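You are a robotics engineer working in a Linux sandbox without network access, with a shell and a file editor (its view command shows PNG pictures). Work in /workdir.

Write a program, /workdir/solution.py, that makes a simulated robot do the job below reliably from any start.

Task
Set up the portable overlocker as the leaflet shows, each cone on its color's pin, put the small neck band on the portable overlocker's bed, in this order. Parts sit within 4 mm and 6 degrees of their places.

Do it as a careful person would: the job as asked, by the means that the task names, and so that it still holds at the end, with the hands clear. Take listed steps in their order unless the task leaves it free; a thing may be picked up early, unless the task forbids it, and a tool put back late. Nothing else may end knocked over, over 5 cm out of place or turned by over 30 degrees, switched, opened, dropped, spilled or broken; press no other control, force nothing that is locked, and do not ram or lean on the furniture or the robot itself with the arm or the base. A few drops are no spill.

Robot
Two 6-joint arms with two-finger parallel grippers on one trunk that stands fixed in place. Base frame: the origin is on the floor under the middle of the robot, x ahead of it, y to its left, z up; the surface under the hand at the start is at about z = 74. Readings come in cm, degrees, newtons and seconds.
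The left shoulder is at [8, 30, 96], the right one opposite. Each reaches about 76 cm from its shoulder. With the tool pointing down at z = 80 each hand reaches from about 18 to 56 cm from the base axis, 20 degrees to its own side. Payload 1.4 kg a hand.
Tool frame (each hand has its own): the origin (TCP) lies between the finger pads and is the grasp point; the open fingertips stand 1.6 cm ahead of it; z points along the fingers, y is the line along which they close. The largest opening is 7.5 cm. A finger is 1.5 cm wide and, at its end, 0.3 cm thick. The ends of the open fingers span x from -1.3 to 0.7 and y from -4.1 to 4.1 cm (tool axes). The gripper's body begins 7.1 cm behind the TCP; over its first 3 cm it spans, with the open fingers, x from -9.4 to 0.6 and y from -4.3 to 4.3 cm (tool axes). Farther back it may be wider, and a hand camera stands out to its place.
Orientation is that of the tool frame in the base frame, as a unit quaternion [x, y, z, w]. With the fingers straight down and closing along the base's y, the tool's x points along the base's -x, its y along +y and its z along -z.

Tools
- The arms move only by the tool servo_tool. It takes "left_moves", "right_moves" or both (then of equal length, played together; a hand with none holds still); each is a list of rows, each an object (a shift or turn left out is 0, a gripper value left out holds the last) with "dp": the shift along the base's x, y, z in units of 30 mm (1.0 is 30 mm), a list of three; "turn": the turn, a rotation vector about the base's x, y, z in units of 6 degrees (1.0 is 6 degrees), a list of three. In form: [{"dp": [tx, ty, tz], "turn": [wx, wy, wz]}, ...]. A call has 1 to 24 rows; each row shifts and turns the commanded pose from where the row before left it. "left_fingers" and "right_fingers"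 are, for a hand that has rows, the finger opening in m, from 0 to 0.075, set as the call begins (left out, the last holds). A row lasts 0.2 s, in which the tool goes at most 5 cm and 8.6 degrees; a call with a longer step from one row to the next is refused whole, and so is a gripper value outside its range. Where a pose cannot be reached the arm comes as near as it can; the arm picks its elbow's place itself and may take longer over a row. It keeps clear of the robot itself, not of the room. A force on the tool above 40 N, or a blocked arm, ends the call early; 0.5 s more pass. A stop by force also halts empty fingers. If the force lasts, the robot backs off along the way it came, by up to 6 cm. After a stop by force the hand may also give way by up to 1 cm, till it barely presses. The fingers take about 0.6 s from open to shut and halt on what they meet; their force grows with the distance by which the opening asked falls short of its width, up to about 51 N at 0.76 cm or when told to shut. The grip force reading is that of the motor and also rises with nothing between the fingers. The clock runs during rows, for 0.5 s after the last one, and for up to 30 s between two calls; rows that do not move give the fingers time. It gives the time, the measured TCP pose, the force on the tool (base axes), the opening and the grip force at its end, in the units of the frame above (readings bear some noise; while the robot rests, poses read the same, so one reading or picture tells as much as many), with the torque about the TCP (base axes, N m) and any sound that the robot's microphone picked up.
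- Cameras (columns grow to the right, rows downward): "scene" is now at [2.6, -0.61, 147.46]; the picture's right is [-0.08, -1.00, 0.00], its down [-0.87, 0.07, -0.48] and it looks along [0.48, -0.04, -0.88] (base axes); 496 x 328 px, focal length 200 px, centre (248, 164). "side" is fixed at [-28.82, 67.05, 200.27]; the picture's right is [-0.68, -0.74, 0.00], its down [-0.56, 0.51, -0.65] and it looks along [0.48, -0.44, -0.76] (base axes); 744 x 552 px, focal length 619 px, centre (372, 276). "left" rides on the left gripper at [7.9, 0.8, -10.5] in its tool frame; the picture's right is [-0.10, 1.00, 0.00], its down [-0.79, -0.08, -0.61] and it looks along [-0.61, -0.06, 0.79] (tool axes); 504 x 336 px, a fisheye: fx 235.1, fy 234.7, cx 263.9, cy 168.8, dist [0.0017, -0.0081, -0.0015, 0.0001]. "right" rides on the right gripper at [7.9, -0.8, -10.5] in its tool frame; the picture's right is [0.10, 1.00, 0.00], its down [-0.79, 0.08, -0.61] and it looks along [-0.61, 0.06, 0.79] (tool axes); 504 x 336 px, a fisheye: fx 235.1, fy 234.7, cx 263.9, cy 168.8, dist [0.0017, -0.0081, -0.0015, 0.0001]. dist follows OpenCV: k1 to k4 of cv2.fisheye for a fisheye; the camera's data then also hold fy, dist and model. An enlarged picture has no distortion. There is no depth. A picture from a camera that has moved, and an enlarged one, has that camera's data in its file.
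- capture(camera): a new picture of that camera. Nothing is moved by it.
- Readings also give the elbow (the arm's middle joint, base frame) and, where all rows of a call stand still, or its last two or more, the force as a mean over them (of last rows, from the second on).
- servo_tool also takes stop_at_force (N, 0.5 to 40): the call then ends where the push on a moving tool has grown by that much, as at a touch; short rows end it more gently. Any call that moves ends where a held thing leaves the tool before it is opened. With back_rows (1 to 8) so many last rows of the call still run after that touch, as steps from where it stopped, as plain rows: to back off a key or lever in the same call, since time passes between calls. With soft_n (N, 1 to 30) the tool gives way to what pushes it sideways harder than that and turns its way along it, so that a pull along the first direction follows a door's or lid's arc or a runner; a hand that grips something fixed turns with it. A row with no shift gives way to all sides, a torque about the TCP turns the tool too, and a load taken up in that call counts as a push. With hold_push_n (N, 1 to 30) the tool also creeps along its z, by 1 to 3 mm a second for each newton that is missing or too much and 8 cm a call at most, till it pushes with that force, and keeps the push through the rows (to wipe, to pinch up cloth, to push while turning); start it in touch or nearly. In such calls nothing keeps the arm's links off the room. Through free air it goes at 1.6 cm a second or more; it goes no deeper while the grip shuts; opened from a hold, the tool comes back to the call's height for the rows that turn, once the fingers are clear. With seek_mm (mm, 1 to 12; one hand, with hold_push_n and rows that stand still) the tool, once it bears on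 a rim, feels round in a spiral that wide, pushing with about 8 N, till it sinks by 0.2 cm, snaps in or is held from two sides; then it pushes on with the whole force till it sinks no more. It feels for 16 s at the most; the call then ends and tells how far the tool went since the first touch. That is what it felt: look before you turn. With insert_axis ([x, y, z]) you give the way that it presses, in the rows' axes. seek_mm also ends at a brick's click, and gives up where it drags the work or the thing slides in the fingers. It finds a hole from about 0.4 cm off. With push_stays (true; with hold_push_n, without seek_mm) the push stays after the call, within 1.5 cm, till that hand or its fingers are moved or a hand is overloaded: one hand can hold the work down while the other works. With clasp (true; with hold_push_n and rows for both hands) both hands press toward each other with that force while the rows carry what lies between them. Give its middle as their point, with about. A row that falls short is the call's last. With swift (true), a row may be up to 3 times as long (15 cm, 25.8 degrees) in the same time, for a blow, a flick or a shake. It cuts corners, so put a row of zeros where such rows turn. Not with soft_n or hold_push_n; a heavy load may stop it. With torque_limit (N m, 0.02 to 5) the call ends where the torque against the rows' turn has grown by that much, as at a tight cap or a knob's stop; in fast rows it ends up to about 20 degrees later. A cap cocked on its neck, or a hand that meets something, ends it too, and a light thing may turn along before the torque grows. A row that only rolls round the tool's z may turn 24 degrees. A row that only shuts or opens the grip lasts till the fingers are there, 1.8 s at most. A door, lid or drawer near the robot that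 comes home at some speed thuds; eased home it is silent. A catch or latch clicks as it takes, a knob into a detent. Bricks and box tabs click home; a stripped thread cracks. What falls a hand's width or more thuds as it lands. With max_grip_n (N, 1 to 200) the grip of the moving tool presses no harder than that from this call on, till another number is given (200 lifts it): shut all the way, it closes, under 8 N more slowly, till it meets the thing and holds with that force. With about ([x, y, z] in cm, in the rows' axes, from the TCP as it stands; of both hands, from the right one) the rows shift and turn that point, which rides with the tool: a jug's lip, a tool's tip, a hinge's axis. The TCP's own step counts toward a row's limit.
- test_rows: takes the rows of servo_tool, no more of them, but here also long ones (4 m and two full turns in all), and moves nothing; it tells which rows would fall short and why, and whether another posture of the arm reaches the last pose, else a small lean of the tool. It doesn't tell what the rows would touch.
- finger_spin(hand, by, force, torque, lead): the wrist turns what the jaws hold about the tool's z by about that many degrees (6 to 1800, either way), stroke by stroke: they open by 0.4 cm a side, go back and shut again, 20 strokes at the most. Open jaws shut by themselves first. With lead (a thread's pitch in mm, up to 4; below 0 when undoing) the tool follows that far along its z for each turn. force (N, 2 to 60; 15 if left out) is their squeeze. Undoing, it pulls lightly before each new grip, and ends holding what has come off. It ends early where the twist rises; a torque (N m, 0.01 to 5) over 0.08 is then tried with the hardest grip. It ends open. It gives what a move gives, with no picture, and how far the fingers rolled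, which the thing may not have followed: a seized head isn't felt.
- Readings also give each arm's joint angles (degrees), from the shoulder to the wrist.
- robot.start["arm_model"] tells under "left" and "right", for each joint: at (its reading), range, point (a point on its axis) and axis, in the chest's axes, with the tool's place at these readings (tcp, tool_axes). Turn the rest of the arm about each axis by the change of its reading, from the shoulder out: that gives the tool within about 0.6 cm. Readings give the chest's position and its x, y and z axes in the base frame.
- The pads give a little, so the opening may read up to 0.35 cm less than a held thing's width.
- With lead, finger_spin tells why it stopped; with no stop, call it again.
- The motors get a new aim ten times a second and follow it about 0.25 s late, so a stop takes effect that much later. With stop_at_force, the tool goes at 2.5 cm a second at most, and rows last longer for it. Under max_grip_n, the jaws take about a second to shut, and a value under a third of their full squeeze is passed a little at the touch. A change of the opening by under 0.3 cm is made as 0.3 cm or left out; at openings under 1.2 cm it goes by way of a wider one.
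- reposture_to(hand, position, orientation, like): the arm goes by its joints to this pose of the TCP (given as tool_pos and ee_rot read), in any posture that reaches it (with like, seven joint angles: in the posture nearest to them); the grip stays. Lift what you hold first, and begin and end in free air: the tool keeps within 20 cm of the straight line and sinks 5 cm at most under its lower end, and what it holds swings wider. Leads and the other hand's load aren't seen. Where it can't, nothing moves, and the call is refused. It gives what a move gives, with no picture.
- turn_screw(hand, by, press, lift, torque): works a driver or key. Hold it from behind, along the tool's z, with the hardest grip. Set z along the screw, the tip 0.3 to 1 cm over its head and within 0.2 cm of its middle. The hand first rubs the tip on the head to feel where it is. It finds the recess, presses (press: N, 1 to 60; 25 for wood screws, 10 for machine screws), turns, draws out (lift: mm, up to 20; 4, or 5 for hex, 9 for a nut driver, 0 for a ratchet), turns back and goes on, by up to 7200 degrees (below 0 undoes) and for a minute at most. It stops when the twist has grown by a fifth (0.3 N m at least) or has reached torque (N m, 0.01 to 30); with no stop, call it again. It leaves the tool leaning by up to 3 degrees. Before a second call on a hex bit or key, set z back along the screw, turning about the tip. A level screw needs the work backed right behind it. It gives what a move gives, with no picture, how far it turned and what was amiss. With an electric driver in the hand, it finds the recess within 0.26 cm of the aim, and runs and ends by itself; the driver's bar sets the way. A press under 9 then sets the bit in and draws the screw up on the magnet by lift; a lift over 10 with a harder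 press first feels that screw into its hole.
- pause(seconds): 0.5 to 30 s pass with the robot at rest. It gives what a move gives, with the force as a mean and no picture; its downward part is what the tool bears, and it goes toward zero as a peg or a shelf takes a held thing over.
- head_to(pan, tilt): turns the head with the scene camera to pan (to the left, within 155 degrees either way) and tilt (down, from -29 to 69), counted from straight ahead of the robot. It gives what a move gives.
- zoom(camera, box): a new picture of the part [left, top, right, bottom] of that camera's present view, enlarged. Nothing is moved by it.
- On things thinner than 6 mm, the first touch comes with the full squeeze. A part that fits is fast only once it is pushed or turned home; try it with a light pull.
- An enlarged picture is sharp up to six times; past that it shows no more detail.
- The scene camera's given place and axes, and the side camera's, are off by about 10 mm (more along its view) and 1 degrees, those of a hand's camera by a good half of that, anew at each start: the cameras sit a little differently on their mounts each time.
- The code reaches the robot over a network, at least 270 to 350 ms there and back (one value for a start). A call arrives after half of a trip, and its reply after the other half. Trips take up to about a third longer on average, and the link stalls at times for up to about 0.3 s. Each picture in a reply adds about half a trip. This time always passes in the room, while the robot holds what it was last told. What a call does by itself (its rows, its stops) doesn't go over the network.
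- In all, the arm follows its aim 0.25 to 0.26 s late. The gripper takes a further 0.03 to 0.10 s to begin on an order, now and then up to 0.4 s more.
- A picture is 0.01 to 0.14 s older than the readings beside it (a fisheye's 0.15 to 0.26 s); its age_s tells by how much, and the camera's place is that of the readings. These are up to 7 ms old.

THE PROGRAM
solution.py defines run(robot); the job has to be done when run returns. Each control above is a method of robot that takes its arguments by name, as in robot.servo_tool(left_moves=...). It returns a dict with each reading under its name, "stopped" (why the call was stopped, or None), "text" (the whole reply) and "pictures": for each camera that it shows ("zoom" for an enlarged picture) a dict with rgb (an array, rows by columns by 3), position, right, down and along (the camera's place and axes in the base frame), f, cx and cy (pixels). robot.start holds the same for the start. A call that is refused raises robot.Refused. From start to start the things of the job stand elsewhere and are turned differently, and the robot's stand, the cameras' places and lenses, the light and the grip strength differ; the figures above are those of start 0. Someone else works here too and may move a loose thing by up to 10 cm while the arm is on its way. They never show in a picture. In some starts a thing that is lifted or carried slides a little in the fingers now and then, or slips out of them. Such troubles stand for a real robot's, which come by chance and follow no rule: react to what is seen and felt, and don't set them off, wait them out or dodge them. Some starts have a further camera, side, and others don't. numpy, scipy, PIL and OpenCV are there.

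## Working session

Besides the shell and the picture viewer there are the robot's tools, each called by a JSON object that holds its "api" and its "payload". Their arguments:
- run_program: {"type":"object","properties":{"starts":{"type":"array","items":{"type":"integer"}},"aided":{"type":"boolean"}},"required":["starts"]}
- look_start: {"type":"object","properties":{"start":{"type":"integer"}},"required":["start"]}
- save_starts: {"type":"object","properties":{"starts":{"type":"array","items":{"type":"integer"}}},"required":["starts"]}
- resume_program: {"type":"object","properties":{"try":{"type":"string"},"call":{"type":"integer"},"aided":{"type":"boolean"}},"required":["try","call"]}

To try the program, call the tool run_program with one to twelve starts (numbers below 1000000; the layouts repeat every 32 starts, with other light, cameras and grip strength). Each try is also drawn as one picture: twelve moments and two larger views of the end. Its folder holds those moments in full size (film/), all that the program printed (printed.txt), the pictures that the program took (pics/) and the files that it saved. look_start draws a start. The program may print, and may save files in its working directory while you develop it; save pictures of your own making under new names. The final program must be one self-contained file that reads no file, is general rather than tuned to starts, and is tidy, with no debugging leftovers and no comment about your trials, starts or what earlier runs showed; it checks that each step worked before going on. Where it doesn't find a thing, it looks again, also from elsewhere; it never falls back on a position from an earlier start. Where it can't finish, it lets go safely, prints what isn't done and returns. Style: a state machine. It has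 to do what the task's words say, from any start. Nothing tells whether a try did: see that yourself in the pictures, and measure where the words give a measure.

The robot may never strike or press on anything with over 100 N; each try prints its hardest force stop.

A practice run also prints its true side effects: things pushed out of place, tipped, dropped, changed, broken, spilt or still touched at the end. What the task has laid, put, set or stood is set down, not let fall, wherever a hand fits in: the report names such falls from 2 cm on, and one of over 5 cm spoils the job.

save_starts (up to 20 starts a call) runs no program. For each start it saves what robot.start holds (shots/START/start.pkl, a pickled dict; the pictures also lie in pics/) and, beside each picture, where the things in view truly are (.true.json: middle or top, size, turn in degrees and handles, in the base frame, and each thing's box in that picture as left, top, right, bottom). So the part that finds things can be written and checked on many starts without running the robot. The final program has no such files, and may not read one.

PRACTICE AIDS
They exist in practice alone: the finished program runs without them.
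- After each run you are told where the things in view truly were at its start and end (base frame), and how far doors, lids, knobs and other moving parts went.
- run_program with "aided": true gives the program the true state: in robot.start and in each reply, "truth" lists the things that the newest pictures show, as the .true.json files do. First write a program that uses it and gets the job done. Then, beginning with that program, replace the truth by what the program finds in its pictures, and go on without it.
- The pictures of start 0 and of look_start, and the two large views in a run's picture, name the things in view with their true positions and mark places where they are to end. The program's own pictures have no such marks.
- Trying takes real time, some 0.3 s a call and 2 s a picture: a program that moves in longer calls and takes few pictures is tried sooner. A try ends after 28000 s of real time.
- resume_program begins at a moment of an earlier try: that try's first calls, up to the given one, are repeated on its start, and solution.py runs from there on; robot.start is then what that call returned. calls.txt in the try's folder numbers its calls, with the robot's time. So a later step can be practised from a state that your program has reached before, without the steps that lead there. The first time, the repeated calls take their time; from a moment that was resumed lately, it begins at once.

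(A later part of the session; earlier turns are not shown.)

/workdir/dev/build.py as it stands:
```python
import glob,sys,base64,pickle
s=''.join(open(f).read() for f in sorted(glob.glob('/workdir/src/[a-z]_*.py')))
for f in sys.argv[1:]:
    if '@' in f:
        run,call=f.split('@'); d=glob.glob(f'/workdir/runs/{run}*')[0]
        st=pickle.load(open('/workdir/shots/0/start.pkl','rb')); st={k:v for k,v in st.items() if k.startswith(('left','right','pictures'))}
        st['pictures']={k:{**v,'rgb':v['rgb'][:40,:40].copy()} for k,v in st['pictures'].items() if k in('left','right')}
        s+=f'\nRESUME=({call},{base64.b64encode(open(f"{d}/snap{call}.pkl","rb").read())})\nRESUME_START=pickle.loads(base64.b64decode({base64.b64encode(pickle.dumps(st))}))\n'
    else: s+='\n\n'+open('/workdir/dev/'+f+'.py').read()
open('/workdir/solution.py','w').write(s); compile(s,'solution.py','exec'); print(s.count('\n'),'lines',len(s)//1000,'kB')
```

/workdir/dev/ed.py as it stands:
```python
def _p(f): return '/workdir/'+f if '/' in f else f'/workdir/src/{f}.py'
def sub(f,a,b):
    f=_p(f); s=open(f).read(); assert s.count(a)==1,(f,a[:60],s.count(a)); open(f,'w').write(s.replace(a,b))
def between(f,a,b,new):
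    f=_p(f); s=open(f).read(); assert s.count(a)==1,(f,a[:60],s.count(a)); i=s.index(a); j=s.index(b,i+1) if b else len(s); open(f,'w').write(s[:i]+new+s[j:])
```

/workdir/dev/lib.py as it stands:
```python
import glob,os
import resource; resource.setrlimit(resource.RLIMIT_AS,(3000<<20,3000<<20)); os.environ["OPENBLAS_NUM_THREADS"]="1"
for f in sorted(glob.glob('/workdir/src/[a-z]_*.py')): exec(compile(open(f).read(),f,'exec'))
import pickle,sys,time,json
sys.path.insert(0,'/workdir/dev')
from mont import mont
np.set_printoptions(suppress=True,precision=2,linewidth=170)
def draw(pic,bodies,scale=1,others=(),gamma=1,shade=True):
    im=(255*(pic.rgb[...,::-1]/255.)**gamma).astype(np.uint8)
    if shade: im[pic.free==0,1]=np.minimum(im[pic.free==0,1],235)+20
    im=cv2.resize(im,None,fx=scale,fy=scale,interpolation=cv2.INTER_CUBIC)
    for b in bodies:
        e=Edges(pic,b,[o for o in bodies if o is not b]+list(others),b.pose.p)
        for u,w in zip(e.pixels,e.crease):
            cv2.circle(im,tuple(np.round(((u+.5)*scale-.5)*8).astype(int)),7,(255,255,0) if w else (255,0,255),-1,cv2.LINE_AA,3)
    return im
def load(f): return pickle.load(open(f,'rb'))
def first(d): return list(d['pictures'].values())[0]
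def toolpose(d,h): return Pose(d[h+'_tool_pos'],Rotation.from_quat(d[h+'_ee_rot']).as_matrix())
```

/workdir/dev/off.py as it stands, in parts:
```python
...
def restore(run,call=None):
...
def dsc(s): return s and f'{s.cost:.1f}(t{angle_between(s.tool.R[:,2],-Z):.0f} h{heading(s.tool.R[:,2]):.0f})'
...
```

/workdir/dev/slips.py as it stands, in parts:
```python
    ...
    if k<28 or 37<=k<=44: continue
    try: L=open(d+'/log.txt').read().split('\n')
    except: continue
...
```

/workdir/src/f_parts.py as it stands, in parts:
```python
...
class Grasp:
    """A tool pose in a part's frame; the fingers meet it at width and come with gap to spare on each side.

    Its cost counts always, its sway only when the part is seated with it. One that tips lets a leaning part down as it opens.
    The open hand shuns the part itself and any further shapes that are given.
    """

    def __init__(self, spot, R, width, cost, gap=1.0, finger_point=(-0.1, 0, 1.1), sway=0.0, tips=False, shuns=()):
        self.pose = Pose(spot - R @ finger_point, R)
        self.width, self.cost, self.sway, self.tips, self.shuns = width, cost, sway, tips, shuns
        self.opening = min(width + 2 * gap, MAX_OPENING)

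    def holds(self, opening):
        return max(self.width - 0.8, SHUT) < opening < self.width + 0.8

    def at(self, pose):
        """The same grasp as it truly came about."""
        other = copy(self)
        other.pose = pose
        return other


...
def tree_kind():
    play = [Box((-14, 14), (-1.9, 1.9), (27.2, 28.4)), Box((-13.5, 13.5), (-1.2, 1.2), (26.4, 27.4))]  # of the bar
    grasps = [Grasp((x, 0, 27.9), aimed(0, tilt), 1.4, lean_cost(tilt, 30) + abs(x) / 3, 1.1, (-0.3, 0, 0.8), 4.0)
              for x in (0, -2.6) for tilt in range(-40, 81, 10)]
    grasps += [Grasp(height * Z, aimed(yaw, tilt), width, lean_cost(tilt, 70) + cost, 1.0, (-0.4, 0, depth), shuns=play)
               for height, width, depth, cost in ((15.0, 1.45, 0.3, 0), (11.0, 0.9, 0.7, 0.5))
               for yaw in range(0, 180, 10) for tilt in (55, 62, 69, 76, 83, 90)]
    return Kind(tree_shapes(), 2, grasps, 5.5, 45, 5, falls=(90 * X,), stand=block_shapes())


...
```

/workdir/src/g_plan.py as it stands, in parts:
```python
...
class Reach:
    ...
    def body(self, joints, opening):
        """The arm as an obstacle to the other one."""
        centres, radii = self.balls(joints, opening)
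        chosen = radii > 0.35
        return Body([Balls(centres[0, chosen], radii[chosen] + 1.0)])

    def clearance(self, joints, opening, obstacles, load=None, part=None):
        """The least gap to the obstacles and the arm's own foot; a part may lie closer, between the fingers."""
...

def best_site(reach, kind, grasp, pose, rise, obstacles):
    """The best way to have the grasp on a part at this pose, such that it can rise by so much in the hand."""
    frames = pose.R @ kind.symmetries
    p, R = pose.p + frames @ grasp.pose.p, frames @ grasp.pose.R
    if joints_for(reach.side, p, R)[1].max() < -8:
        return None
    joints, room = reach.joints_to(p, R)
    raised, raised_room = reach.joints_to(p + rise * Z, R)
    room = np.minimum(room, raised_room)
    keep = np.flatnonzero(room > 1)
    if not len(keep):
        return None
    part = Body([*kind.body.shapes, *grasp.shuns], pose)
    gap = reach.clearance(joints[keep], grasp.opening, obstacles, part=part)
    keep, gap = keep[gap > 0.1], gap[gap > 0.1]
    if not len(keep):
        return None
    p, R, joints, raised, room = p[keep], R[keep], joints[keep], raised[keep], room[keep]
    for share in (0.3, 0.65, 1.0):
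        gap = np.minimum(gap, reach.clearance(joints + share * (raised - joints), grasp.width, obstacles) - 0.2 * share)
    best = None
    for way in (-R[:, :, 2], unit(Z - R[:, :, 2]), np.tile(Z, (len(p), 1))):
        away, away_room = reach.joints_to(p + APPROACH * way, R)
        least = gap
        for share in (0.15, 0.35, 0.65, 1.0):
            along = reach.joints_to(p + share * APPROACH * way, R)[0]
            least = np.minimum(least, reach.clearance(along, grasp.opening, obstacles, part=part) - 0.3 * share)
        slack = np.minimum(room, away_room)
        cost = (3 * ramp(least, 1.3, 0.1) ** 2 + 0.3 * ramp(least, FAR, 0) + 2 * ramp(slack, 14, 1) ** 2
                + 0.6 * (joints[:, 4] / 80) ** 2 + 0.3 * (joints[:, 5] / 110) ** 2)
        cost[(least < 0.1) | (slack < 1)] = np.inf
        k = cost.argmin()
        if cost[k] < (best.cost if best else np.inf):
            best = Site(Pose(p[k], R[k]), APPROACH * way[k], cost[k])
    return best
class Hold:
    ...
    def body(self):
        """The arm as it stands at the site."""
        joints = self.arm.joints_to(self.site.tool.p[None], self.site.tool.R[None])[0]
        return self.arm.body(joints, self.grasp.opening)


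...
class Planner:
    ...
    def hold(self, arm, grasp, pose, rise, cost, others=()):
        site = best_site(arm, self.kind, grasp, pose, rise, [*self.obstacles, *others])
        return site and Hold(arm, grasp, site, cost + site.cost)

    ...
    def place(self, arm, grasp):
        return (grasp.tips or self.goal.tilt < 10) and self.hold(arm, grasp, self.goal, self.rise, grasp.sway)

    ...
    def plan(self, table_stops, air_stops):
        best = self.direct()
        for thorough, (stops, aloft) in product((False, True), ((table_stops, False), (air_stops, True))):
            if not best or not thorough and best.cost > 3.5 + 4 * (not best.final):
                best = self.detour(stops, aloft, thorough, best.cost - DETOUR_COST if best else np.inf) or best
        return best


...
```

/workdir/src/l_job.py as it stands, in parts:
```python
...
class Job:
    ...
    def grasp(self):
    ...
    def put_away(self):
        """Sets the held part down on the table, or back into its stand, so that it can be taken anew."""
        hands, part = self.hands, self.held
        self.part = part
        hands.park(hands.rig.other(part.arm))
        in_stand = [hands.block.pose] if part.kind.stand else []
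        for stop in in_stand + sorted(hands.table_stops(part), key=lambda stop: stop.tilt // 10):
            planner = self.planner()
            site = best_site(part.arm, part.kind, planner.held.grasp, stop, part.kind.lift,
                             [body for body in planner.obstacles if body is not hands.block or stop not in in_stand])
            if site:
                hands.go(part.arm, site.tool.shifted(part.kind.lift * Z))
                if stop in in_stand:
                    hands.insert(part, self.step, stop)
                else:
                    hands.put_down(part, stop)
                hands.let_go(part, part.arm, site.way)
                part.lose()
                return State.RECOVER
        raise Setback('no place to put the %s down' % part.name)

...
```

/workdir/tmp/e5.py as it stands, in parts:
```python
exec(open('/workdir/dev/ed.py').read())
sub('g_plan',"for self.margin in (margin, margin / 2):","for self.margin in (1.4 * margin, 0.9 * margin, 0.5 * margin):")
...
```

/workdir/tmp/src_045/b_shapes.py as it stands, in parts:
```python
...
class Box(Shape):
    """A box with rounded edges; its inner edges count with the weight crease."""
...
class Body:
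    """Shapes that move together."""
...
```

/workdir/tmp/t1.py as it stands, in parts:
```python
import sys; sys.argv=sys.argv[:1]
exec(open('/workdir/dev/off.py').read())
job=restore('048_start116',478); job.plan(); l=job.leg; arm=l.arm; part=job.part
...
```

```bash
cd /workdir && cat > tmp/t2.py <<'EOF'
import sys; A=sys.argv[1:]; sys.argv=sys.argv[:1]
exec(open('/workdir/dev/off.py').read())
for d in A:
    run=d.split('/')[-1]
    for l in open(d+'/log.txt'):
        if '== PLAN thread tree' in l:
            c=int(l[1:].split('|')[0]); job=restore(run,c); old=' '.join(l.split('tree')[1].split()).replace('[ ','[')
            old=old[:old.index('[')]+old[old.index(']')+1:]
            t=time.time()
            try: job.plan()
            except Setback as e: print(run,old,'->',e); break
            g=job.leg; w=g.place.way/7
            print(run[9:],old[:60],'->',f"{g.cost:.1f} {g.arm.name[0]} w{g.grasp.width} {dsc(g.pick)} {dsc(g.place)} {'' if g.final else 'air'} up{w[2]:.1f} {time.time()-t:.0f}s",flush=True); break
EOF
(python tmp/t2.py runs/046_* runs/047_start1{09,11} > tmp/o1.txt 2>&1 & python tmp/t2.py runs/047_start11[34] runs/048_* > tmp/o2.txt 2>&1; wait); cat tmp/o1.txt tmp/o2.txt | cut -c1-170
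```

```text
100 3.0 right w1.4  0.2(t50 h-4) 0.2(t50 h30) via [34. -8. 88.8] -> 2.9 r w1.4 0.2(t50 h-4) 0.2(t50 h30) air up0.6 14s
101 4.9 right w1.4  0.3(t40 h-0) 0.6(t40 h0) final -> 4.9 r w1.4 0.3(t40 h-0) 0.6(t40 h0)  up0.8 15s
102 1.9 right w1.45  1.3(t75 h49) 0.6(t76 h49) final -> 2.6 r w0.9 1.4(t54 h59) 0.6(t55 h59)  up0.6 4s
103 2.7 right w1.45  1.7(t75 h43) 1.0(t76 h40) final -> 2.4 r w1.4 0.2(t40 h2) 0.3(t40 h30) air up0.8 14s
104 3.3 right w1.45  2.3(t75 h40) 1.0(t76 h40) final -> 3.0 r w1.4 0.2(t40 h-1) 0.9(t40 h30) air up0.8 15s
108 0.6 right w1.45  0.4(t77 h-47) 0.2(t76 h39) final -> 0.8 r w1.45 0.6(t77 h-56) 0.2(t76 h29)  up0.8 3s
109 3.5 right w0.9  1.4(t54 h57) 1.5(t55 h50) final -> 2.6 r w1.4 0.3(t40 h6) 0.6(t40 h30) air up0.8 16s
111 1.2 right w1.45  0.6(t75 h42) 0.6(t76 h49) final -> 3.4 r w1.45 2.5(t75 h42) 0.9(t76 h49)  up0.2 4s
113 0.9 right w1.45  0.7(t68 h50) 0.2(t69 h60) final -> 1.5 r w1.45 0.9(t75 h50) 0.6(t76 h60)  up0.8 3s
114 2.1 right w1.45  1.5(t75 h51) 0.6(t76 h51) final -> 2.9 r w1.45 2.0(t75 h51) 0.9(t76 h51)  up0.2 3s
110 3.7 right w1.4  0.2(t50 h4) 0.9(t50 h30) via [27. -8. 88.8]  -> 3.7 r w1.4 0.2(t50 h4) 0.9(t50 h30) air up0.6 13s
112 2.4 right w1.45  1.4(t75 h38) 1.0(t76 h39) final -> 2.7 r w1.4 0.2(t40 h-3) 0.6(t40 h30) air up0.8 16s
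115 2.5 right w1.4  0.2(t40 h2) 0.5(t40 h30) via [34. -20. 82.8] -> 2.6 r w1.4 0.2(t40 h2) 0.5(t40 h30) air up0.8 15s
116 1.0 right w1.45  0.8(t68 h57) 0.2(t69 h60) final -> 2.0 r w0.9 0.9(t54 h57) 0.6(t55 h60)  up0.6 4s
117 1.7 right w1.45  1.1(t75 h46) 0.6(t76 h49) final -> 2.8 r w1.45 1.9(t75 h46) 0.9(t76 h49)  up0.2 4s
118 2.1 left w1.45  0.3(t84 h-32) 1.8(t83 h-30) final -> 3.4 l w1.45 0.6(t84 h-32) 2.7(t83 h-30)  up0.1 6s
```

```bash
cd /workdir && cat > tmp/e1.py <<'EOF'
exec(open('/workdir/dev/ed.py').read())
sub('g_plan','def best_site(reach, kind, grasp, pose, rise, obstacles):\n    """The best way to have the grasp on a part at this pose, such that it can rise by so much in the hand."""',
 'def best_site(reach, kind, grasp, pose, rise, obstacles, leaving):\n    """The best way to have the grasp on a part at this pose, such that it can rise by so much in the hand."""')
sub('g_plan','    part = Body([*kind.body.shapes, *grasp.shuns], pose)\n','    part = Body([*kind.body.shapes, *(grasp.shuns if leaving else ())], pose)\n')
sub('g_plan','[*self.obstacles, *others])','[*self.obstacles, *others], pose is self.goal)')
sub('l_job','if body is not hands.block or stop not in in_stand])','if body is not hands.block or stop not in in_stand], True)')
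sub('f_parts','The open hand shuns the part itself and any further shapes that are given.','As it leaves a part that has play in its seat, the hand shuns the shapes which that may sweep.')
EOF
python tmp/e1.py; python dev/build.py dbg; sed -i 's/up{w\[2\]:.1f}/up{w[2]:.1f} {gaps(job)}/' tmp/t2.py; sed -i '2a def gaps(job):\n    l=job.leg; arm=l.arm; body=Body([*job.part.kind.body.shapes[5:]],job.goal); o=[]\n    if not l.final or l.grasp.sway: return ""\n    for s in np.linspace(0,1,8):\n        c,r=arm.balls(arm.posture_for(l.place.tool.shifted(s*l.place.way))[None],l.grasp.opening); d=r+5.; body.limit(c[0],d); o.append((d-r).min())\n    return f"bar{min(o):.1f}"' tmp/t2.py
(python tmp/t2.py runs/046_* runs/047_start1{09,11} > tmp/o1.txt 2>&1 & python tmp/t2.py runs/047_start11[34] runs/048_* > tmp/o2.txt 2>&1; wait); cat tmp/o1.txt tmp/o2.txt | sed 's/ [0-9.]* \(right\|left\).*->/ /' | cut -c1-170
```

```text
2851 lines 145 kB
100  2.9 r w1.4 0.2(t50 h-4) 0.2(t50 h30) air up0.6  16s
101  4.9 r w1.4 0.3(t40 h-0) 0.6(t40 h0)  up0.8  17s
102  2.1 r w1.45 1.3(t75 h49) 0.9(t76 h49)  up0.2 bar1.5 5s
103  3.1 r w1.45 2.2(t75 h53) 0.9(t76 h50)  up0.2 bar1.5 5s
104  3.0 r w1.4 0.1(t50 h-1) 0.2(t50 h0) air up1.0  16s
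108  0.8 r w1.45 0.6(t77 h-56) 0.2(t76 h29)  up0.8 bar2.5 4s
109  2.6 r w1.4 0.3(t40 h6) 0.6(t40 h30) air up0.8  15s
111  1.4 r w1.45 0.6(t75 h42) 0.9(t76 h49)  up0.2 bar1.5 4s
113  1.5 r w1.45 0.6(t75 h40) 0.9(t76 h50)  up0.2 bar1.5 4s
114  2.4 r w1.45 1.5(t75 h51) 0.9(t76 h51)  up0.2 bar1.5 4s
110  3.7 r w1.4 0.2(t50 h4) 0.9(t50 h30) air up0.6  15s
112  3.3 r w0.9 0.8(t54 h48) 2.0(t55 h49)  up0.6 bar1.3 4s
115  2.6 r w1.4 0.2(t40 h2) 0.5(t40 h30) air up0.8  17s
116  1.8 r w1.45 0.9(t75 h47) 0.9(t76 h50)  up0.2 bar1.5 5s
117  2.0 r w1.45 1.1(t75 h46) 0.9(t76 h49)  up0.2 bar1.5 4s
118  3.1 l w1.45 0.3(t84 h-32) 2.7(t83 h-30)  up0.1 bar1.3 7s
```

```bash
cd /workdir && cat > tmp/e1.py <<'EOF'
exec(open('/workdir/dev/ed.py').read())
sub('g_plan','    part = Body([*kind.body.shapes, *(grasp.shuns if leaving else ())], pose)\n','    part, swept = kind.body.at(pose), [Body(grasp.shuns, pose)] if leaving and grasp.shuns else []\n')
sub('g_plan','reach.clearance(along, grasp.opening, obstacles, part=part)','reach.clearance(along, grasp.opening, obstacles + swept, part=part)')
EOF
python tmp/e1.py; python dev/build.py dbg; sed -i 's/return f"bar{min(o):.1f}"/return f"bar{o[0]:.1f}\/{min(o[2:]):.1f}"/' tmp/t2.py
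(python tmp/t2.py runs/046_* runs/047_start1{09,11} > tmp/o1.txt 2>&1 & python tmp/t2.py runs/047_start11[34] runs/048_* > tmp/o2.txt 2>&1; wait); cat tmp/o1.txt tmp/o2.txt | sed 's/ [0-9.]* \(right\|left\).*->/ /' | cut -c1-170
```

```text
2851 lines 145 kB
100  3.0 r w1.4 0.2(t50 h-4) 0.2(t50 h30) air up0.6  16s
101  4.9 r w1.4 0.3(t40 h-0) 0.6(t40 h0)  up0.8  16s
102  1.9 r w1.45 1.3(t75 h49) 0.6(t76 h49)  up0.2 bar1.5/2.6 4s
103  2.8 r w1.45 2.2(t75 h53) 0.6(t76 h50)  up0.2 bar1.5/2.6 4s
104  3.0 r w1.4 0.1(t50 h-1) 0.2(t50 h0) air up1.0  15s
108  0.8 r w1.45 0.6(t77 h-56) 0.2(t76 h29)  up0.8 bar2.5/2.5 5s
109  2.8 r w1.4 0.3(t40 h6) 1.0(t40 h0) air up0.8  21s
111  1.2 r w1.45 0.6(t75 h42) 0.6(t76 h49)  up0.2 bar1.5/2.6 5s
113  1.2 r w1.45 0.6(t75 h40) 0.6(t76 h50)  up0.2 bar1.5/2.6 4s
114  2.1 r w1.45 1.5(t75 h51) 0.6(t76 h51)  up0.2 bar1.5/2.6 4s
110  3.7 r w1.4 0.2(t50 h4) 0.9(t50 h30) air up0.6  14s
112  3.3 r w0.9 0.8(t54 h48) 2.0(t55 h49)  up0.6 bar2.1/1.3 4s
115  2.7 r w1.4 0.2(t40 h2) 0.9(t40 h0) air up0.8  16s
116  1.5 r w1.45 0.9(t75 h47) 0.6(t76 h50)  up0.2 bar1.5/2.6 4s
117  1.7 r w1.45 1.1(t75 h46) 0.6(t76 h49)  up0.2 bar1.5/2.6 4s
118  2.5 l w1.45 0.3(t84 h-32) 2.2(t83 h-30)  up0.1 bar1.3/1.4 7s
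```

```bash
cd /workdir && cat > tmp/e1.py <<'EOF'
exec(open('/workdir/dev/ed.py').read())
sub('f_parts','[Box((-14, 14), (-1.9, 1.9), (27.2, 28.4)), Box((-13.5, 13.5), (-1.2, 1.2), (26.4, 27.4))]  # of the bar','[Box((-14, 14), (-2.5, 2.5), (27.2, 30)), Box((-13.5, 13.5), (-1.2, 1.2), (26.4, 27.4))]  # what the bar may sweep')
EOF
python tmp/e1.py; python dev/build.py dbg
(python tmp/t2.py runs/048_start11[26] runs/046_start108 > tmp/o1.txt 2>&1 & python tmp/t2.py runs/047_start113 runs/048_start11[78] > tmp/o2.txt 2>&1; wait); cat tmp/o1.txt tmp/o2.txt | sed 's/ [0-9.]* \(right\|left\).*->/ /' | cut -c1-170; dev/lg 048_start116 learn | awk -F'[[|]' '$2>=303 && $2<=319'
```

```text
2851 lines 145 kB
112  2.6 r w1.4 0.2(t40 h-3) 0.6(t40 h30) air up0.8  23s
116  1.5 r w1.45 0.9(t75 h47) 0.6(t76 h50)  up0.2 bar1.5/2.6 5s
108  0.9 r w1.45 0.6(t77 h-56) 0.3(t76 h29)  up0.2 bar2.5/3.6 5s
113  1.2 r w1.45 0.6(t75 h40) 0.6(t76 h50)  up0.2 bar1.5/2.6 6s
117  1.7 r w1.45 1.1(t75 h46) 0.6(t76 h49)  up0.2 bar1.5/2.6 6s
118  2.7 l w1.45 0.3(t84 h-32) 2.4(t83 h-30)  up0.1 bar1.3/1.4 9s
[303|532|326] survey M [43.6 13.12 74. ] 0.4 lost [] heaps 3
[303|532|327] == PLAN blue cone 0.3 left w4.5 [43.39 23.47 74.58] 0.2(t19 h-1) 0.2(t20 h-10) final 
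[308|545|331] refit blue cone q0.91 at [-0.28 10.28 0.72] t0.9 y-0.0 d0.21/0.5 err [0.01 0.07 -0.03] T 0 yaw 90.0
[310|548|333] refit blue cone q0.76 at [-0.29 10.26 0.75] t0.8 y-0.0 d0.04/0.2 err [-0.01 0.07 0. ] T 0 yaw 90.0
[312|554|335] grip 4.58 of 4.5
[314|555|337] refit blue cone q0.70 at [-0.37 10.35 3.49] t1.1 y0.1 d0.06/0.2 err [0.04 0.04 0.04] T 0 yaw 90.0
[316|562|341] refit blue cone q0.64 at [12.65 0.03 12.59] t8.0 y-9.9 d0.63/7.5 err [-0.3 0.14 -0.42] T 1 yaw 80.0
[316|562|341] !! SETBACK out of reach of the left arm
[316|562|341] == RECOVER blue cone
[318|564|343] refit blue cone q0.63 at [12.66 0.02 12.61] t8.3 y-9.9 d0.09/0.5 err [-0.33 0.14 -0.4 ] T 1 yaw 80.0
[318|564|346] == PLAN blue cone 1.5 left w4.5 [56.26 13.22 86.61] None 0.2(t12 h33) via [34.98 44.38 74.01] 0/0 
```

{"api": "run_program", "payload": {"starts": [116,119,120,121,122,123], "aided": true}}

```text
start 116: the program ran to its end; ended at 990 s after 549 calls; force stops 0; side effects: none; picture: runs/052_start116/film.png
truly, at the start (base frame, cm): cone holder middle [27.5, 32.8, 76.5], turned 90.0 degrees; thread cone middle [51.5, 24.0, 80.4], turned 90.0 degrees; cone holder middle [27.5, 24.2, 76.5], turned 90.0 degrees; thread cone middle [42.5, 33.0, 80.4], turned 90.0 degrees; cone holder middle [37.4, 41.3, 75.7], turned -141.0 degrees; thread cone middle [59.9, 24.5, 79.6], turned 159.0 degrees; cone holder middle [34.5, 24.2, 76.5], turned 90.0 degrees; thread cone middle [42.5, 24.0, 80.4], turned 90.0 degrees; thread tree middle [51.0, -39.9, 89.0], turned -3.0 degrees; bed extension middle [51.8, -24.9, 78.4], turned -93.0 degrees; trim catcher middle [51.4, -33.1, 76.8], turned -3.0 degrees; small neck band middle [31.5, -29.3, 74.2], its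 own corners [[28.0, -37.2, 74.1], [34.6, -37.3, 74.1], [34.9, -37.2, 74.2], [28.3, -37.2, 74.3]], 55% lying open; portable overlocker's bed top [31.7, -3.3, 83.5], turned 0.0 degrees; cone board middle [40.0, 28.5, 75.1], turned -90.0 degrees; fittings board middle [51.4, -32.1, 76.0], turned -93.0 degrees; grey cardigan middle [54.5, 50.9, 76.8], its own corners (two of the hem, then the upper outer ends) [[55.3, 58.3, 74.3], [61.5, 43.0, 74.3], [54.4, 45.4, 74.5], [48.8, 51.1, 74.2]], the middle of its top edge [60.3, 53.6, 74.2], 16% lying open
truly, at the end (base frame, cm): cone holder middle [30.6, 13.7, 79.2], turned 55.0 degrees; thread cone middle [30.6, 13.5, 83.5], turned 65.0 degrees; cone holder middle [37.6, 13.7, 79.2], turned 86.0 degrees; thread cone middle [37.6, 13.7, 83.5], turned 59.0 degrees; cone holder middle [55.0, 13.7, 79.2], turned -170.0 degrees; thread cone middle [48.1, 13.5, 83.5], turned 145.0 degrees; cone holder middle [47.9, 13.6, 79.2], turned 76.0 degrees; thread cone middle [55.1, 13.6, 83.5], turned 81.0 degrees; thread tree middle [42.7, 14.0, 91.7], turned 0.0 degrees; bed extension middle [29.7, -3.3, 79.8], turned 0.0 degrees; trim catcher middle [52.4, -16.1, 77.2], turned 0.0 degrees; small neck band middle [30.1, -3.6, 83.9], its own corners [[27.7, -11.7, 83.6], [34.3, -10.8, 83.6], [34.1, -11.0, 83.7], [27.5, -11.8, 83.8]], 54% lying open; portable overlocker's bed top [31.7, -3.3, 83.5], turned 0.0 degrees
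all done
real 786s, cpu 149s, 549 calls, 420 MB

start 119: the program ran to its end; ended at 925 s after 542 calls; force stops 0; side effects: none; picture: runs/052_start119/film.png
truly, at the start (base frame, cm): cone holder middle [32.5, 27.8, 76.5], turned 90.0 degrees; thread cone middle [59.3, 18.4, 80.4], turned 103.0 degrees; cone holder middle [32.5, 19.2, 76.5], turned 90.0 degrees; thread cone middle [47.5, 28.0, 80.4], turned 90.0 degrees; cone holder middle [39.6, 32.2, 76.3], turned -43.0 degrees; thread cone middle [56.5, 28.0, 80.4], turned 90.0 degrees; cone holder middle [39.5, 19.2, 76.5], turned 90.0 degrees; thread cone middle [49.2, 18.5, 80.4], turned 13.0 degrees; thread tree middle [55.9, -45.6, 89.0], turned -2.0 degrees; bed extension middle [56.5, -30.6, 78.4], turned -92.0 degrees; trim catcher middle [56.2, -38.8, 76.8], turned -2.0 degrees; small neck band middle [36.5, -34.3, 74.2], its own corners [[33.0, -42.2, 74.1], [39.6, -42.3, 74.1], [39.9, -42.2, 74.2], [33.3, -42.2, 74.3]], 55% lying open; portable overlocker's bed top [36.7, -8.3, 83.5], turned 0.0 degrees; cone board middle [45.0, 23.5, 75.1], turned -90.0 degrees; grey cardigan middle [59.5, 45.9, 76.8], its own corners (two of the hem, then the upper outer ends) [[60.3, 53.3, 74.3], [66.5, 38.0, 74.3], [59.4, 40.4, 74.5], [53.8, 46.1, 74.2]], the middle of its top edge [65.3, 48.6, 74.2], 16% lying open; orange shorts middle [57.5, -59.5, 78.2], its own corners (two of the hem, then the upper outer ends) [[52.7, -56.7, 74.1], [56.1, -65.1, 74.1], [61.3, -61.9, 74.4], [61.2, -57.0, 74.1]], the middle of its top edge [64.9, -57.5, 74.2], 19% lying open
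truly, at the end (base frame, cm): cone holder middle [42.6, 8.7, 79.2], turned 85.0 degrees; thread cone middle [35.6, 8.5, 83.5], turned 81.0 degrees; cone holder middle [35.6, 8.7, 79.2], turned 88.0 degrees; thread cone middle [42.5, 8.5, 83.5], turned 60.0 degrees; cone holder middle [59.9, 8.7, 79.2], turned -119.0 degrees; thread cone middle [53.1, 8.6, 83.5], turned 70.0 degrees; cone holder middle [53.0, 8.7, 79.2], turned 89.0 degrees; thread cone middle [60.1, 8.7, 83.5], turned 3.0 degrees; thread tree middle [47.1, 8.1, 91.7], turned 0.0 degrees; bed extension middle [34.5, -8.4, 79.8], turned 0.0 degrees; trim catcher middle [57.4, -21.1, 77.2], turned 1.0 degrees; small neck band middle [36.5, -7.4, 84.7], its own corners [[31.8, -4.4, 83.6], [33.8, -0.2, 85.3], [32.1, -0.5, 86.1], [38.0, 0.8, 83.6]], 48% lying open; portable overlocker's bed top [36.7, -8.3, 83.5], turned 0.0 degrees
all done
real 699s, cpu 104s, 542 calls, 420 MB

start 120: the program ran to its end; ended at 1077 s after 569 calls; force stops 0; side effects: none; picture: runs/052_start120/film.png
truly, at the start (base frame, cm): cone holder middle [27.5, 32.8, 76.5], turned 90.0 degrees; thread cone middle [51.5, 24.0, 80.4], turned 90.0 degrees; cone holder middle [27.5, 24.2, 76.5], turned 90.0 degrees; thread cone middle [42.5, 33.0, 80.4], turned 90.0 degrees; cone holder middle [34.5, 32.8, 76.5], turned 90.0 degrees; thread cone middle [55.1, 34.7, 80.4], turned -145.0 degrees; cone holder middle [34.5, 24.2, 76.5], turned 90.0 degrees; thread cone middle [42.5, 24.0, 80.4], turned 90.0 degrees; thread tree middle [51.6, -39.5, 89.0], turned 4.0 degrees; bed extension middle [50.5, -24.6, 78.4], turned -86.0 degrees; trim catcher middle [56.8, -31.8, 76.8], turned -161.0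 degrees; small neck band middle [31.5, -29.3, 74.2], its own corners [[28.0, -37.2, 74.1], [34.6, -37.3, 74.1], [34.9, -37.2, 74.2], [28.3, -37.2, 74.3]], 55% lying open; portable overlocker's bed top [31.7, -3.3, 83.5], turned 0.0 degrees; cone board middle [40.0, 28.5, 75.1], turned -90.0 degrees; fittings board middle [51.0, -31.8, 76.0], turned -86.0 degrees; grey cardigan middle [54.5, 50.9, 76.8], its own corners (two of the hem, then the upper outer ends) [[55.3, 58.3, 74.3], [61.5, 43.0, 74.3], [54.4, 45.4, 74.5], [48.8, 51.1, 74.2]], the middle of its top edge [60.3, 53.6, 74.2], 16% lying open
truly, at the end (base frame, cm): cone holder middle [30.6, 13.7, 79.2], turned 54.0 degrees; thread cone middle [30.6, 13.6, 83.5], turned 65.0 degrees; cone holder middle [37.5, 13.6, 79.2], turned 80.0 degrees; thread cone middle [37.7, 13.7, 83.5], turned 49.0 degrees; cone holder middle [48.0, 13.7, 79.2], turned 59.0 degrees; thread cone middle [48.1, 13.7, 83.5], turned -175.0 degrees; cone holder middle [55.0, 13.7, 79.2], turned 81.0 degrees; thread cone middle [55.1, 13.5, 83.5], turned 85.0 degrees; thread tree middle [43.1, 13.7, 91.7], turned 0.0 degrees; bed extension middle [29.6, -3.3, 79.8], turned 1.0 degrees; trim catcher middle [52.4, -16.2, 77.2], turned -180.0 degrees; small neck band middle [30.6, -1.5, 84.1], its own corners [[31.4, 6.6, 83.6], [24.9, 5.3, 83.4], [27.0, 5.6, 83.8], [33.6, 6.5, 83.6]], 58% lying open; portable overlocker's bed top [31.7, -3.3, 83.5], turned 0.0 degrees
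all done
real 844s, cpu 144s, 569 calls, 420 MB

start 121: the program ran to its end; ended at 1062 s after 587 calls; force stops 0; side effects: none; picture: runs/052_start121/film.png
truly, at the start (base frame, cm): cone holder middle [32.5, 27.8, 76.5], turned 90.0 degrees; thread cone middle [69.5, 19.0, 76.3], turned 89.0 degrees; cone holder middle [32.5, 19.2, 76.5], turned 90.0 degrees; thread cone middle [47.5, 28.0, 80.4], turned 90.0 degrees; cone holder middle [42.7, 36.8, 75.7], turned -168.0 degrees; thread cone middle [59.4, 29.0, 80.4], turned 63.0 degrees; cone holder middle [39.5, 19.2, 76.5], turned 90.0 degrees; thread cone middle [47.5, 19.0, 80.4], turned 90.0 degrees; thread tree middle [55.2, -45.0, 89.0], turned -4.0 degrees; bed extension middle [56.2, -30.0, 78.4], turned -94.0 degrees; trim catcher middle [55.6, -38.2, 76.8], turned -4.0 degrees; small neck band middle [36.5, -34.3, 74.2], its own corners [[33.0, -42.2, 74.1], [39.6, -42.3, 74.1], [39.9, -42.2, 74.2], [33.3, -42.2, 74.3]], 55% lying open; portable overlocker's bed top [36.7, -8.3, 83.5], turned 0.0 degrees; cone board middle [45.0, 23.5, 75.1], turned -90.0 degrees; grey cardigan middle [59.5, 45.9, 76.8], its own corners (two of the hem, then the upper outer ends) [[60.3, 53.3, 74.3], [66.5, 38.0, 74.3], [59.4, 40.4, 74.5], [53.8, 46.1, 74.2]], the middle of its top edge [65.3, 48.6, 74.2], 16% lying open; orange shorts middle [57.5, -59.5, 78.2], its own corners (two of the hem, then the upper outer ends) [[52.7, -56.7, 74.1], [56.1, -65.1, 74.1], [61.3, -61.9, 74.4], [61.2, -57.0, 74.1]], the middle of its top edge [64.9, -57.5, 74.2], 19% lying open
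truly, at the end (base frame, cm): cone holder middle [42.5, 8.6, 79.2], turned 69.0 degrees; thread cone middle [35.6, 8.6, 83.5], turned 12.0 degrees; cone holder middle [35.5, 8.7, 79.2], turned 93.0 degrees; thread cone middle [42.7, 8.7, 83.5], turned 59.0 degrees; cone holder middle [59.9, 8.7, 79.2], turned 160.0 degrees; thread cone middle [53.0, 8.6, 83.5], turned 42.0 degrees; cone holder middle [53.0, 8.7, 79.2], turned 79.0 degrees; thread cone middle [60.1, 8.6, 83.5], turned 88.0 degrees; thread tree middle [47.1, 8.1, 91.7], turned 0.0 degrees; bed extension middle [34.6, -8.2, 79.8], turned 0.0 degrees; trim catcher middle [57.4, -21.2, 77.2], turned 0.0 degrees; small neck band middle [37.2, -8.3, 84.2], its own corners [[39.9, -0.8, 83.6], [33.3, -1.0, 83.6], [32.5, -1.4, 83.6], [38.8, -0.1, 83.8]], 52% lying open; portable overlocker's bed top [36.7, -8.3, 83.5], turned 0.0 degrees
setback: the hand did not get to the yellow cone
setback: the thread tree is not in its place
all done
real 810s, cpu 150s, 587 calls, 421 MB

start 122: the program ran to its end; ended at 1023 s after 544 calls; force stops 0; side effects: none; picture: runs/052_start122/film.png
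truly, at the start (base frame, cm): cone holder middle [32.5, 27.8, 76.5], turned 90.0 degrees; thread cone middle [65.1, 18.0, 79.6], turned 112.0 degrees; cone holder middle [32.5, 19.2, 76.5], turned 90.0 degrees; thread cone middle [47.5, 28.0, 80.4], turned 90.0 degrees; cone holder middle [32.6, 36.5, 75.7], turned 68.0 degrees; thread cone middle [64.4, 29.6, 79.6], turned 78.0 degrees; cone holder middle [39.5, 19.2, 76.5], turned 90.0 degrees; thread cone middle [47.5, 19.0, 80.4], turned 90.0 degrees; thread tree middle [58.5, -47.5, 89.0], turned -4.0 degrees; bed extension middle [59.5, -32.6, 78.4], turned -94.0 degrees; trim catcher middle [58.9, -40.8, 76.8], turned -4.0 degrees; small neck band middle [36.5, -34.3, 74.2], its own corners [[33.0, -42.2, 74.1], [39.6, -42.3, 74.1], [39.9, -42.2, 74.2], [33.3, -42.2, 74.3]], 55% lying open; portable overlocker's bed top [36.7, -8.3, 83.5], turned 0.0 degrees; cone board middle [45.0, 23.5, 75.1], turned -90.0 degrees; fittings board middle [59.0, -39.8, 76.0], turned -94.0 degrees; grey cardigan middle [59.5, 45.9, 76.8], its own corners (two of the hem, then the upper outer ends) [[60.3, 53.3, 74.3], [66.5, 38.0, 74.3], [59.4, 40.4, 74.5], [53.8, 46.1, 74.2]], the middle of its top edge [65.3, 48.6, 74.2], 16% lying open
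truly, at the end (base frame, cm): cone holder middle [42.5, 8.6, 79.2], turned 75.0 degrees; thread cone middle [35.6, 8.6, 83.5], turned 87.0 degrees; cone holder middle [53.0, 8.7, 79.2], turned 90.0 degrees; thread cone middle [42.6, 8.5, 83.5], turned 55.0 degrees; cone holder middle [35.5, 8.7, 79.2], turned 33.0 degrees; thread cone middle [53.2, 8.6, 83.5], turned 58.0 degrees; cone holder middle [59.9, 8.7, 79.2], turned 86.0 degrees; thread cone middle [60.1, 8.6, 83.5], turned 81.0 degrees; thread tree middle [47.7, 8.3, 91.7], turned 0.0 degrees; bed extension middle [34.7, -8.3, 79.8], turned 0.0 degrees; trim catcher middle [57.4, -21.1, 77.2], turned 1.0 degrees; small neck band middle [38.2, -8.2, 84.0], its own corners [[44.8, -2.3, 83.6], [38.7, 0.2, 83.6], [34.1, -0.5, 83.6], [40.7, -0.3, 83.8]], 65% lying open; portable overlocker's bed top [36.7, -8.3, 83.5], turned 0.0 degrees
all done
real 757s, cpu 123s, 544 calls, 419 MB

start 123: the program ran to its end; ended at 1019 s after 530 calls; force stops 0; side effects: none; picture: runs/052_start123/film.png
truly, at the start (base frame, cm): cone holder middle [32.5, 27.8, 76.5], turned 90.0 degrees; thread cone middle [55.3, 19.7, 80.4], turned -49.0 degrees; cone holder middle [32.5, 19.2, 76.5], turned 90.0 degrees; thread cone middle [48.6, 30.8, 80.4], turned -136.0 degrees; cone holder middle [36.5, 36.8, 75.7], turned 10.0 degrees; thread cone middle [66.1, 17.1, 79.6], turned 1.0 degrees; cone holder middle [39.5, 19.2, 76.5], turned 90.0 degrees; thread cone middle [47.5, 19.0, 80.4], turned 90.0 degrees; thread tree middle [59.2, -46.0, 89.0], turned 4.0 degrees; bed extension middle [58.2, -31.1, 78.4], turned -86.0 degrees; trim catcher middle [58.8, -39.3, 76.8], turned 4.0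 degrees; small neck band middle [36.5, -34.3, 74.2], its own corners [[33.0, -42.2, 74.1], [39.6, -42.3, 74.1], [39.9, -42.2, 74.2], [33.3, -42.2, 74.3]], 55% lying open; portable overlocker's bed top [36.7, -8.3, 83.5], turned 0.0 degrees; cone board middle [45.0, 23.5, 75.1], turned -90.0 degrees; fittings board middle [58.7, -38.3, 76.0], turned -86.0 degrees; grey cardigan middle [59.5, 45.9, 76.8], its own corners (two of the hem, then the upper outer ends) [[60.3, 53.3, 74.3], [66.5, 38.0, 74.3], [59.4, 40.4, 74.5], [53.8, 46.1, 74.2]], the middle of its top edge [65.3, 48.6, 74.2], 16% lying open
truly, at the end (base frame, cm): cone holder middle [35.5, 8.7, 79.2], turned 70.0 degrees; thread cone middle [35.6, 8.6, 83.5], turned -74.0 degrees; cone holder middle [42.6, 8.7, 79.2], turned 89.0 degrees; thread cone middle [42.6, 8.6, 83.5], turned -166.0 degrees; cone holder middle [52.9, 8.7, 79.2], turned -20.0 degrees; thread cone middle [53.0, 8.6, 83.5], turned 11.0 degrees; cone holder middle [59.9, 8.7, 79.2], turned 91.0 degrees; thread cone middle [60.0, 8.7, 83.5], turned 82.0 degrees; thread tree middle [47.8, 9.3, 91.7], turned 0.0 degrees; bed extension middle [34.5, -8.3, 79.8], turned 0.0 degrees; trim catcher middle [57.4, -21.2, 77.2], turned 0.0 degrees; small neck band middle [35.5, -6.6, 84.2], its own corners [[38.3, 1.2, 83.6], [31.8, 1.1, 83.6], [32.3, 0.3, 83.8], [38.8, 1.0, 83.6]], 52% lying open; portable overlocker's bed top [36.7, -8.3, 83.5], turned 0.0 degrees
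all done
real 781s, cpu 132s, 530 calls, 419 MB
```

```bash
cd /workdir && sed -i 's/|aside//' dev/sm; dev/sm 052; for d in runs/052*; do awk '/== SEAT trim/{s=1} s&&/lower/{printf "%s ", $(NF-5)" "$0~/x/?"":substr($0,index($0," h "),8)} /== CHECK|SETBACK/{s=0} END{print ""}' $d/log.txt; done
```

```text
## 052_start116 all done real 786s, cpu 149s, 549 calls, 420 MB 
[107] == PLAN trim catcher 2.0 right w0.25 [ 52.39 -34.18 75.04] 0.3(t20 h-6) 0.3(t20 h-30) via [ 34.96 -51.59 74. ] 150/0 
## 052_start119 all done real 699s, cpu 104s, 542 calls, 420 MB 
## 052_start120 all done real 844s, cpu 144s, 569 calls, 420 MB 
[110] == PLAN trim catcher 2.0 right w0.25 [ 60.02 -31.79 74.43] 0.3(t10 h19) 0.3(t10 h-30) via [ 28.64 -42.13 74. ] 150/0 
[439] == PLAN thread tree 2.8 right w1.4 [ 54.67 -39.76 74.65] 0.2(t40 h3) 0.8(t40 h30) via [ 34. -20. 82.8] 30/0 air 
## 052_start121 all done real 810s, cpu 150s, 587 calls, 421 MB 
[391] == PLAN yellow cone 5.2 left w4.95 [64.81 17.12 77.34] 0.2(t36 h-18) 0.3(t34 h-30) via [29.78 41.77 76.98] 60/96 
[397] !! SETBACK the hand did not get to the yellow cone
[406] == PLAN yellow cone 5.4 left w5.3 [65.23 17.29 76.84] 0.2(t35 h-5) 0.3(t36 h-17) via [29.78 41.77 76.98] 60/96 
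[529] !! SETBACK the thread tree is not in its place
## 052_start122 all done real 757s, cpu 123s, 544 calls, 419 MB 
[102] == PLAN trim catcher 2.1 right w0.25 [ 59.83 -39.61 73.53] 0.3(t21 h-4) 0.3(t20 h-30) via [ 35.32 -46.67 74. ] 150/0 
[107] == PLAN trim catcher 2.1 right w0.25 [ 58.8 -39.24 74.82] 0.3(t21 h-6) 0.3(t20 h-30) via [ 35.32 -46.67 74. ] 150/0 
## 052_start123 all done real 781s, cpu 132s, 530 calls, 419 MB 
[100] == PLAN trim catcher 2.1 right w0.25 [ 58.07 -39.23 74.48] 0.3(t20 h3) 0.3(t20 h-30) via [ 34.94 -48.39 74. ] 150/0 
[434] == PLAN thread tree 3.1 right w1.4 [ 58.36 -46.11 74.67] 0.2(t50 h3) 0.2(t50 h30) via [27. -8. 82.8] 30/0 air 
 h -0.07 
 h -0.15 
 h -0.24 
 h 0.03  
 h -0.14 
 h -0.16 
```

```bash
cd /workdir && cp -r src tmp/src_052 && wc -l src/*.py && ls dev runs | tail -60
```

```text
    99 src/a_math.py
   261 src/b_shapes.py
   314 src/c_vision.py
    80 src/d_models.py
   160 src/e_arm.py
   142 src/f_parts.py
   311 src/g_plan.py
   204 src/h_survey.py
   236 src/i_robot.py
   379 src/j_bench.py
   260 src/k_skills.py
   262 src/l_job.py
  2708 total
034_start17
034_start18
034_start22
035_start32
035_start53
035_start54
035_start58
035_start59
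036_start50
036_start60
036_start61
036_start62
036_start63
037_start3
037_start7
038_start22
038_start28
038_start3
038_start7
039_start22
040_start17
040_start22
040_start28
040_start7
041_start7
042_start1
042_start14
042_start3
042_start6
042_start9
043_start12
044_start12
045_start12
046_start100
046_start101
046_start102
046_start103
046_start104
046_start108
047_start109
047_start110
047_start111
047_start112
047_start113
047_start114
048_start110
048_start112
048_start115
048_start116
048_start117
048_start118
049_start116
050_start118
051_start118
052_start116
052_start119
052_start120
052_start121
052_start122
052_start123
```

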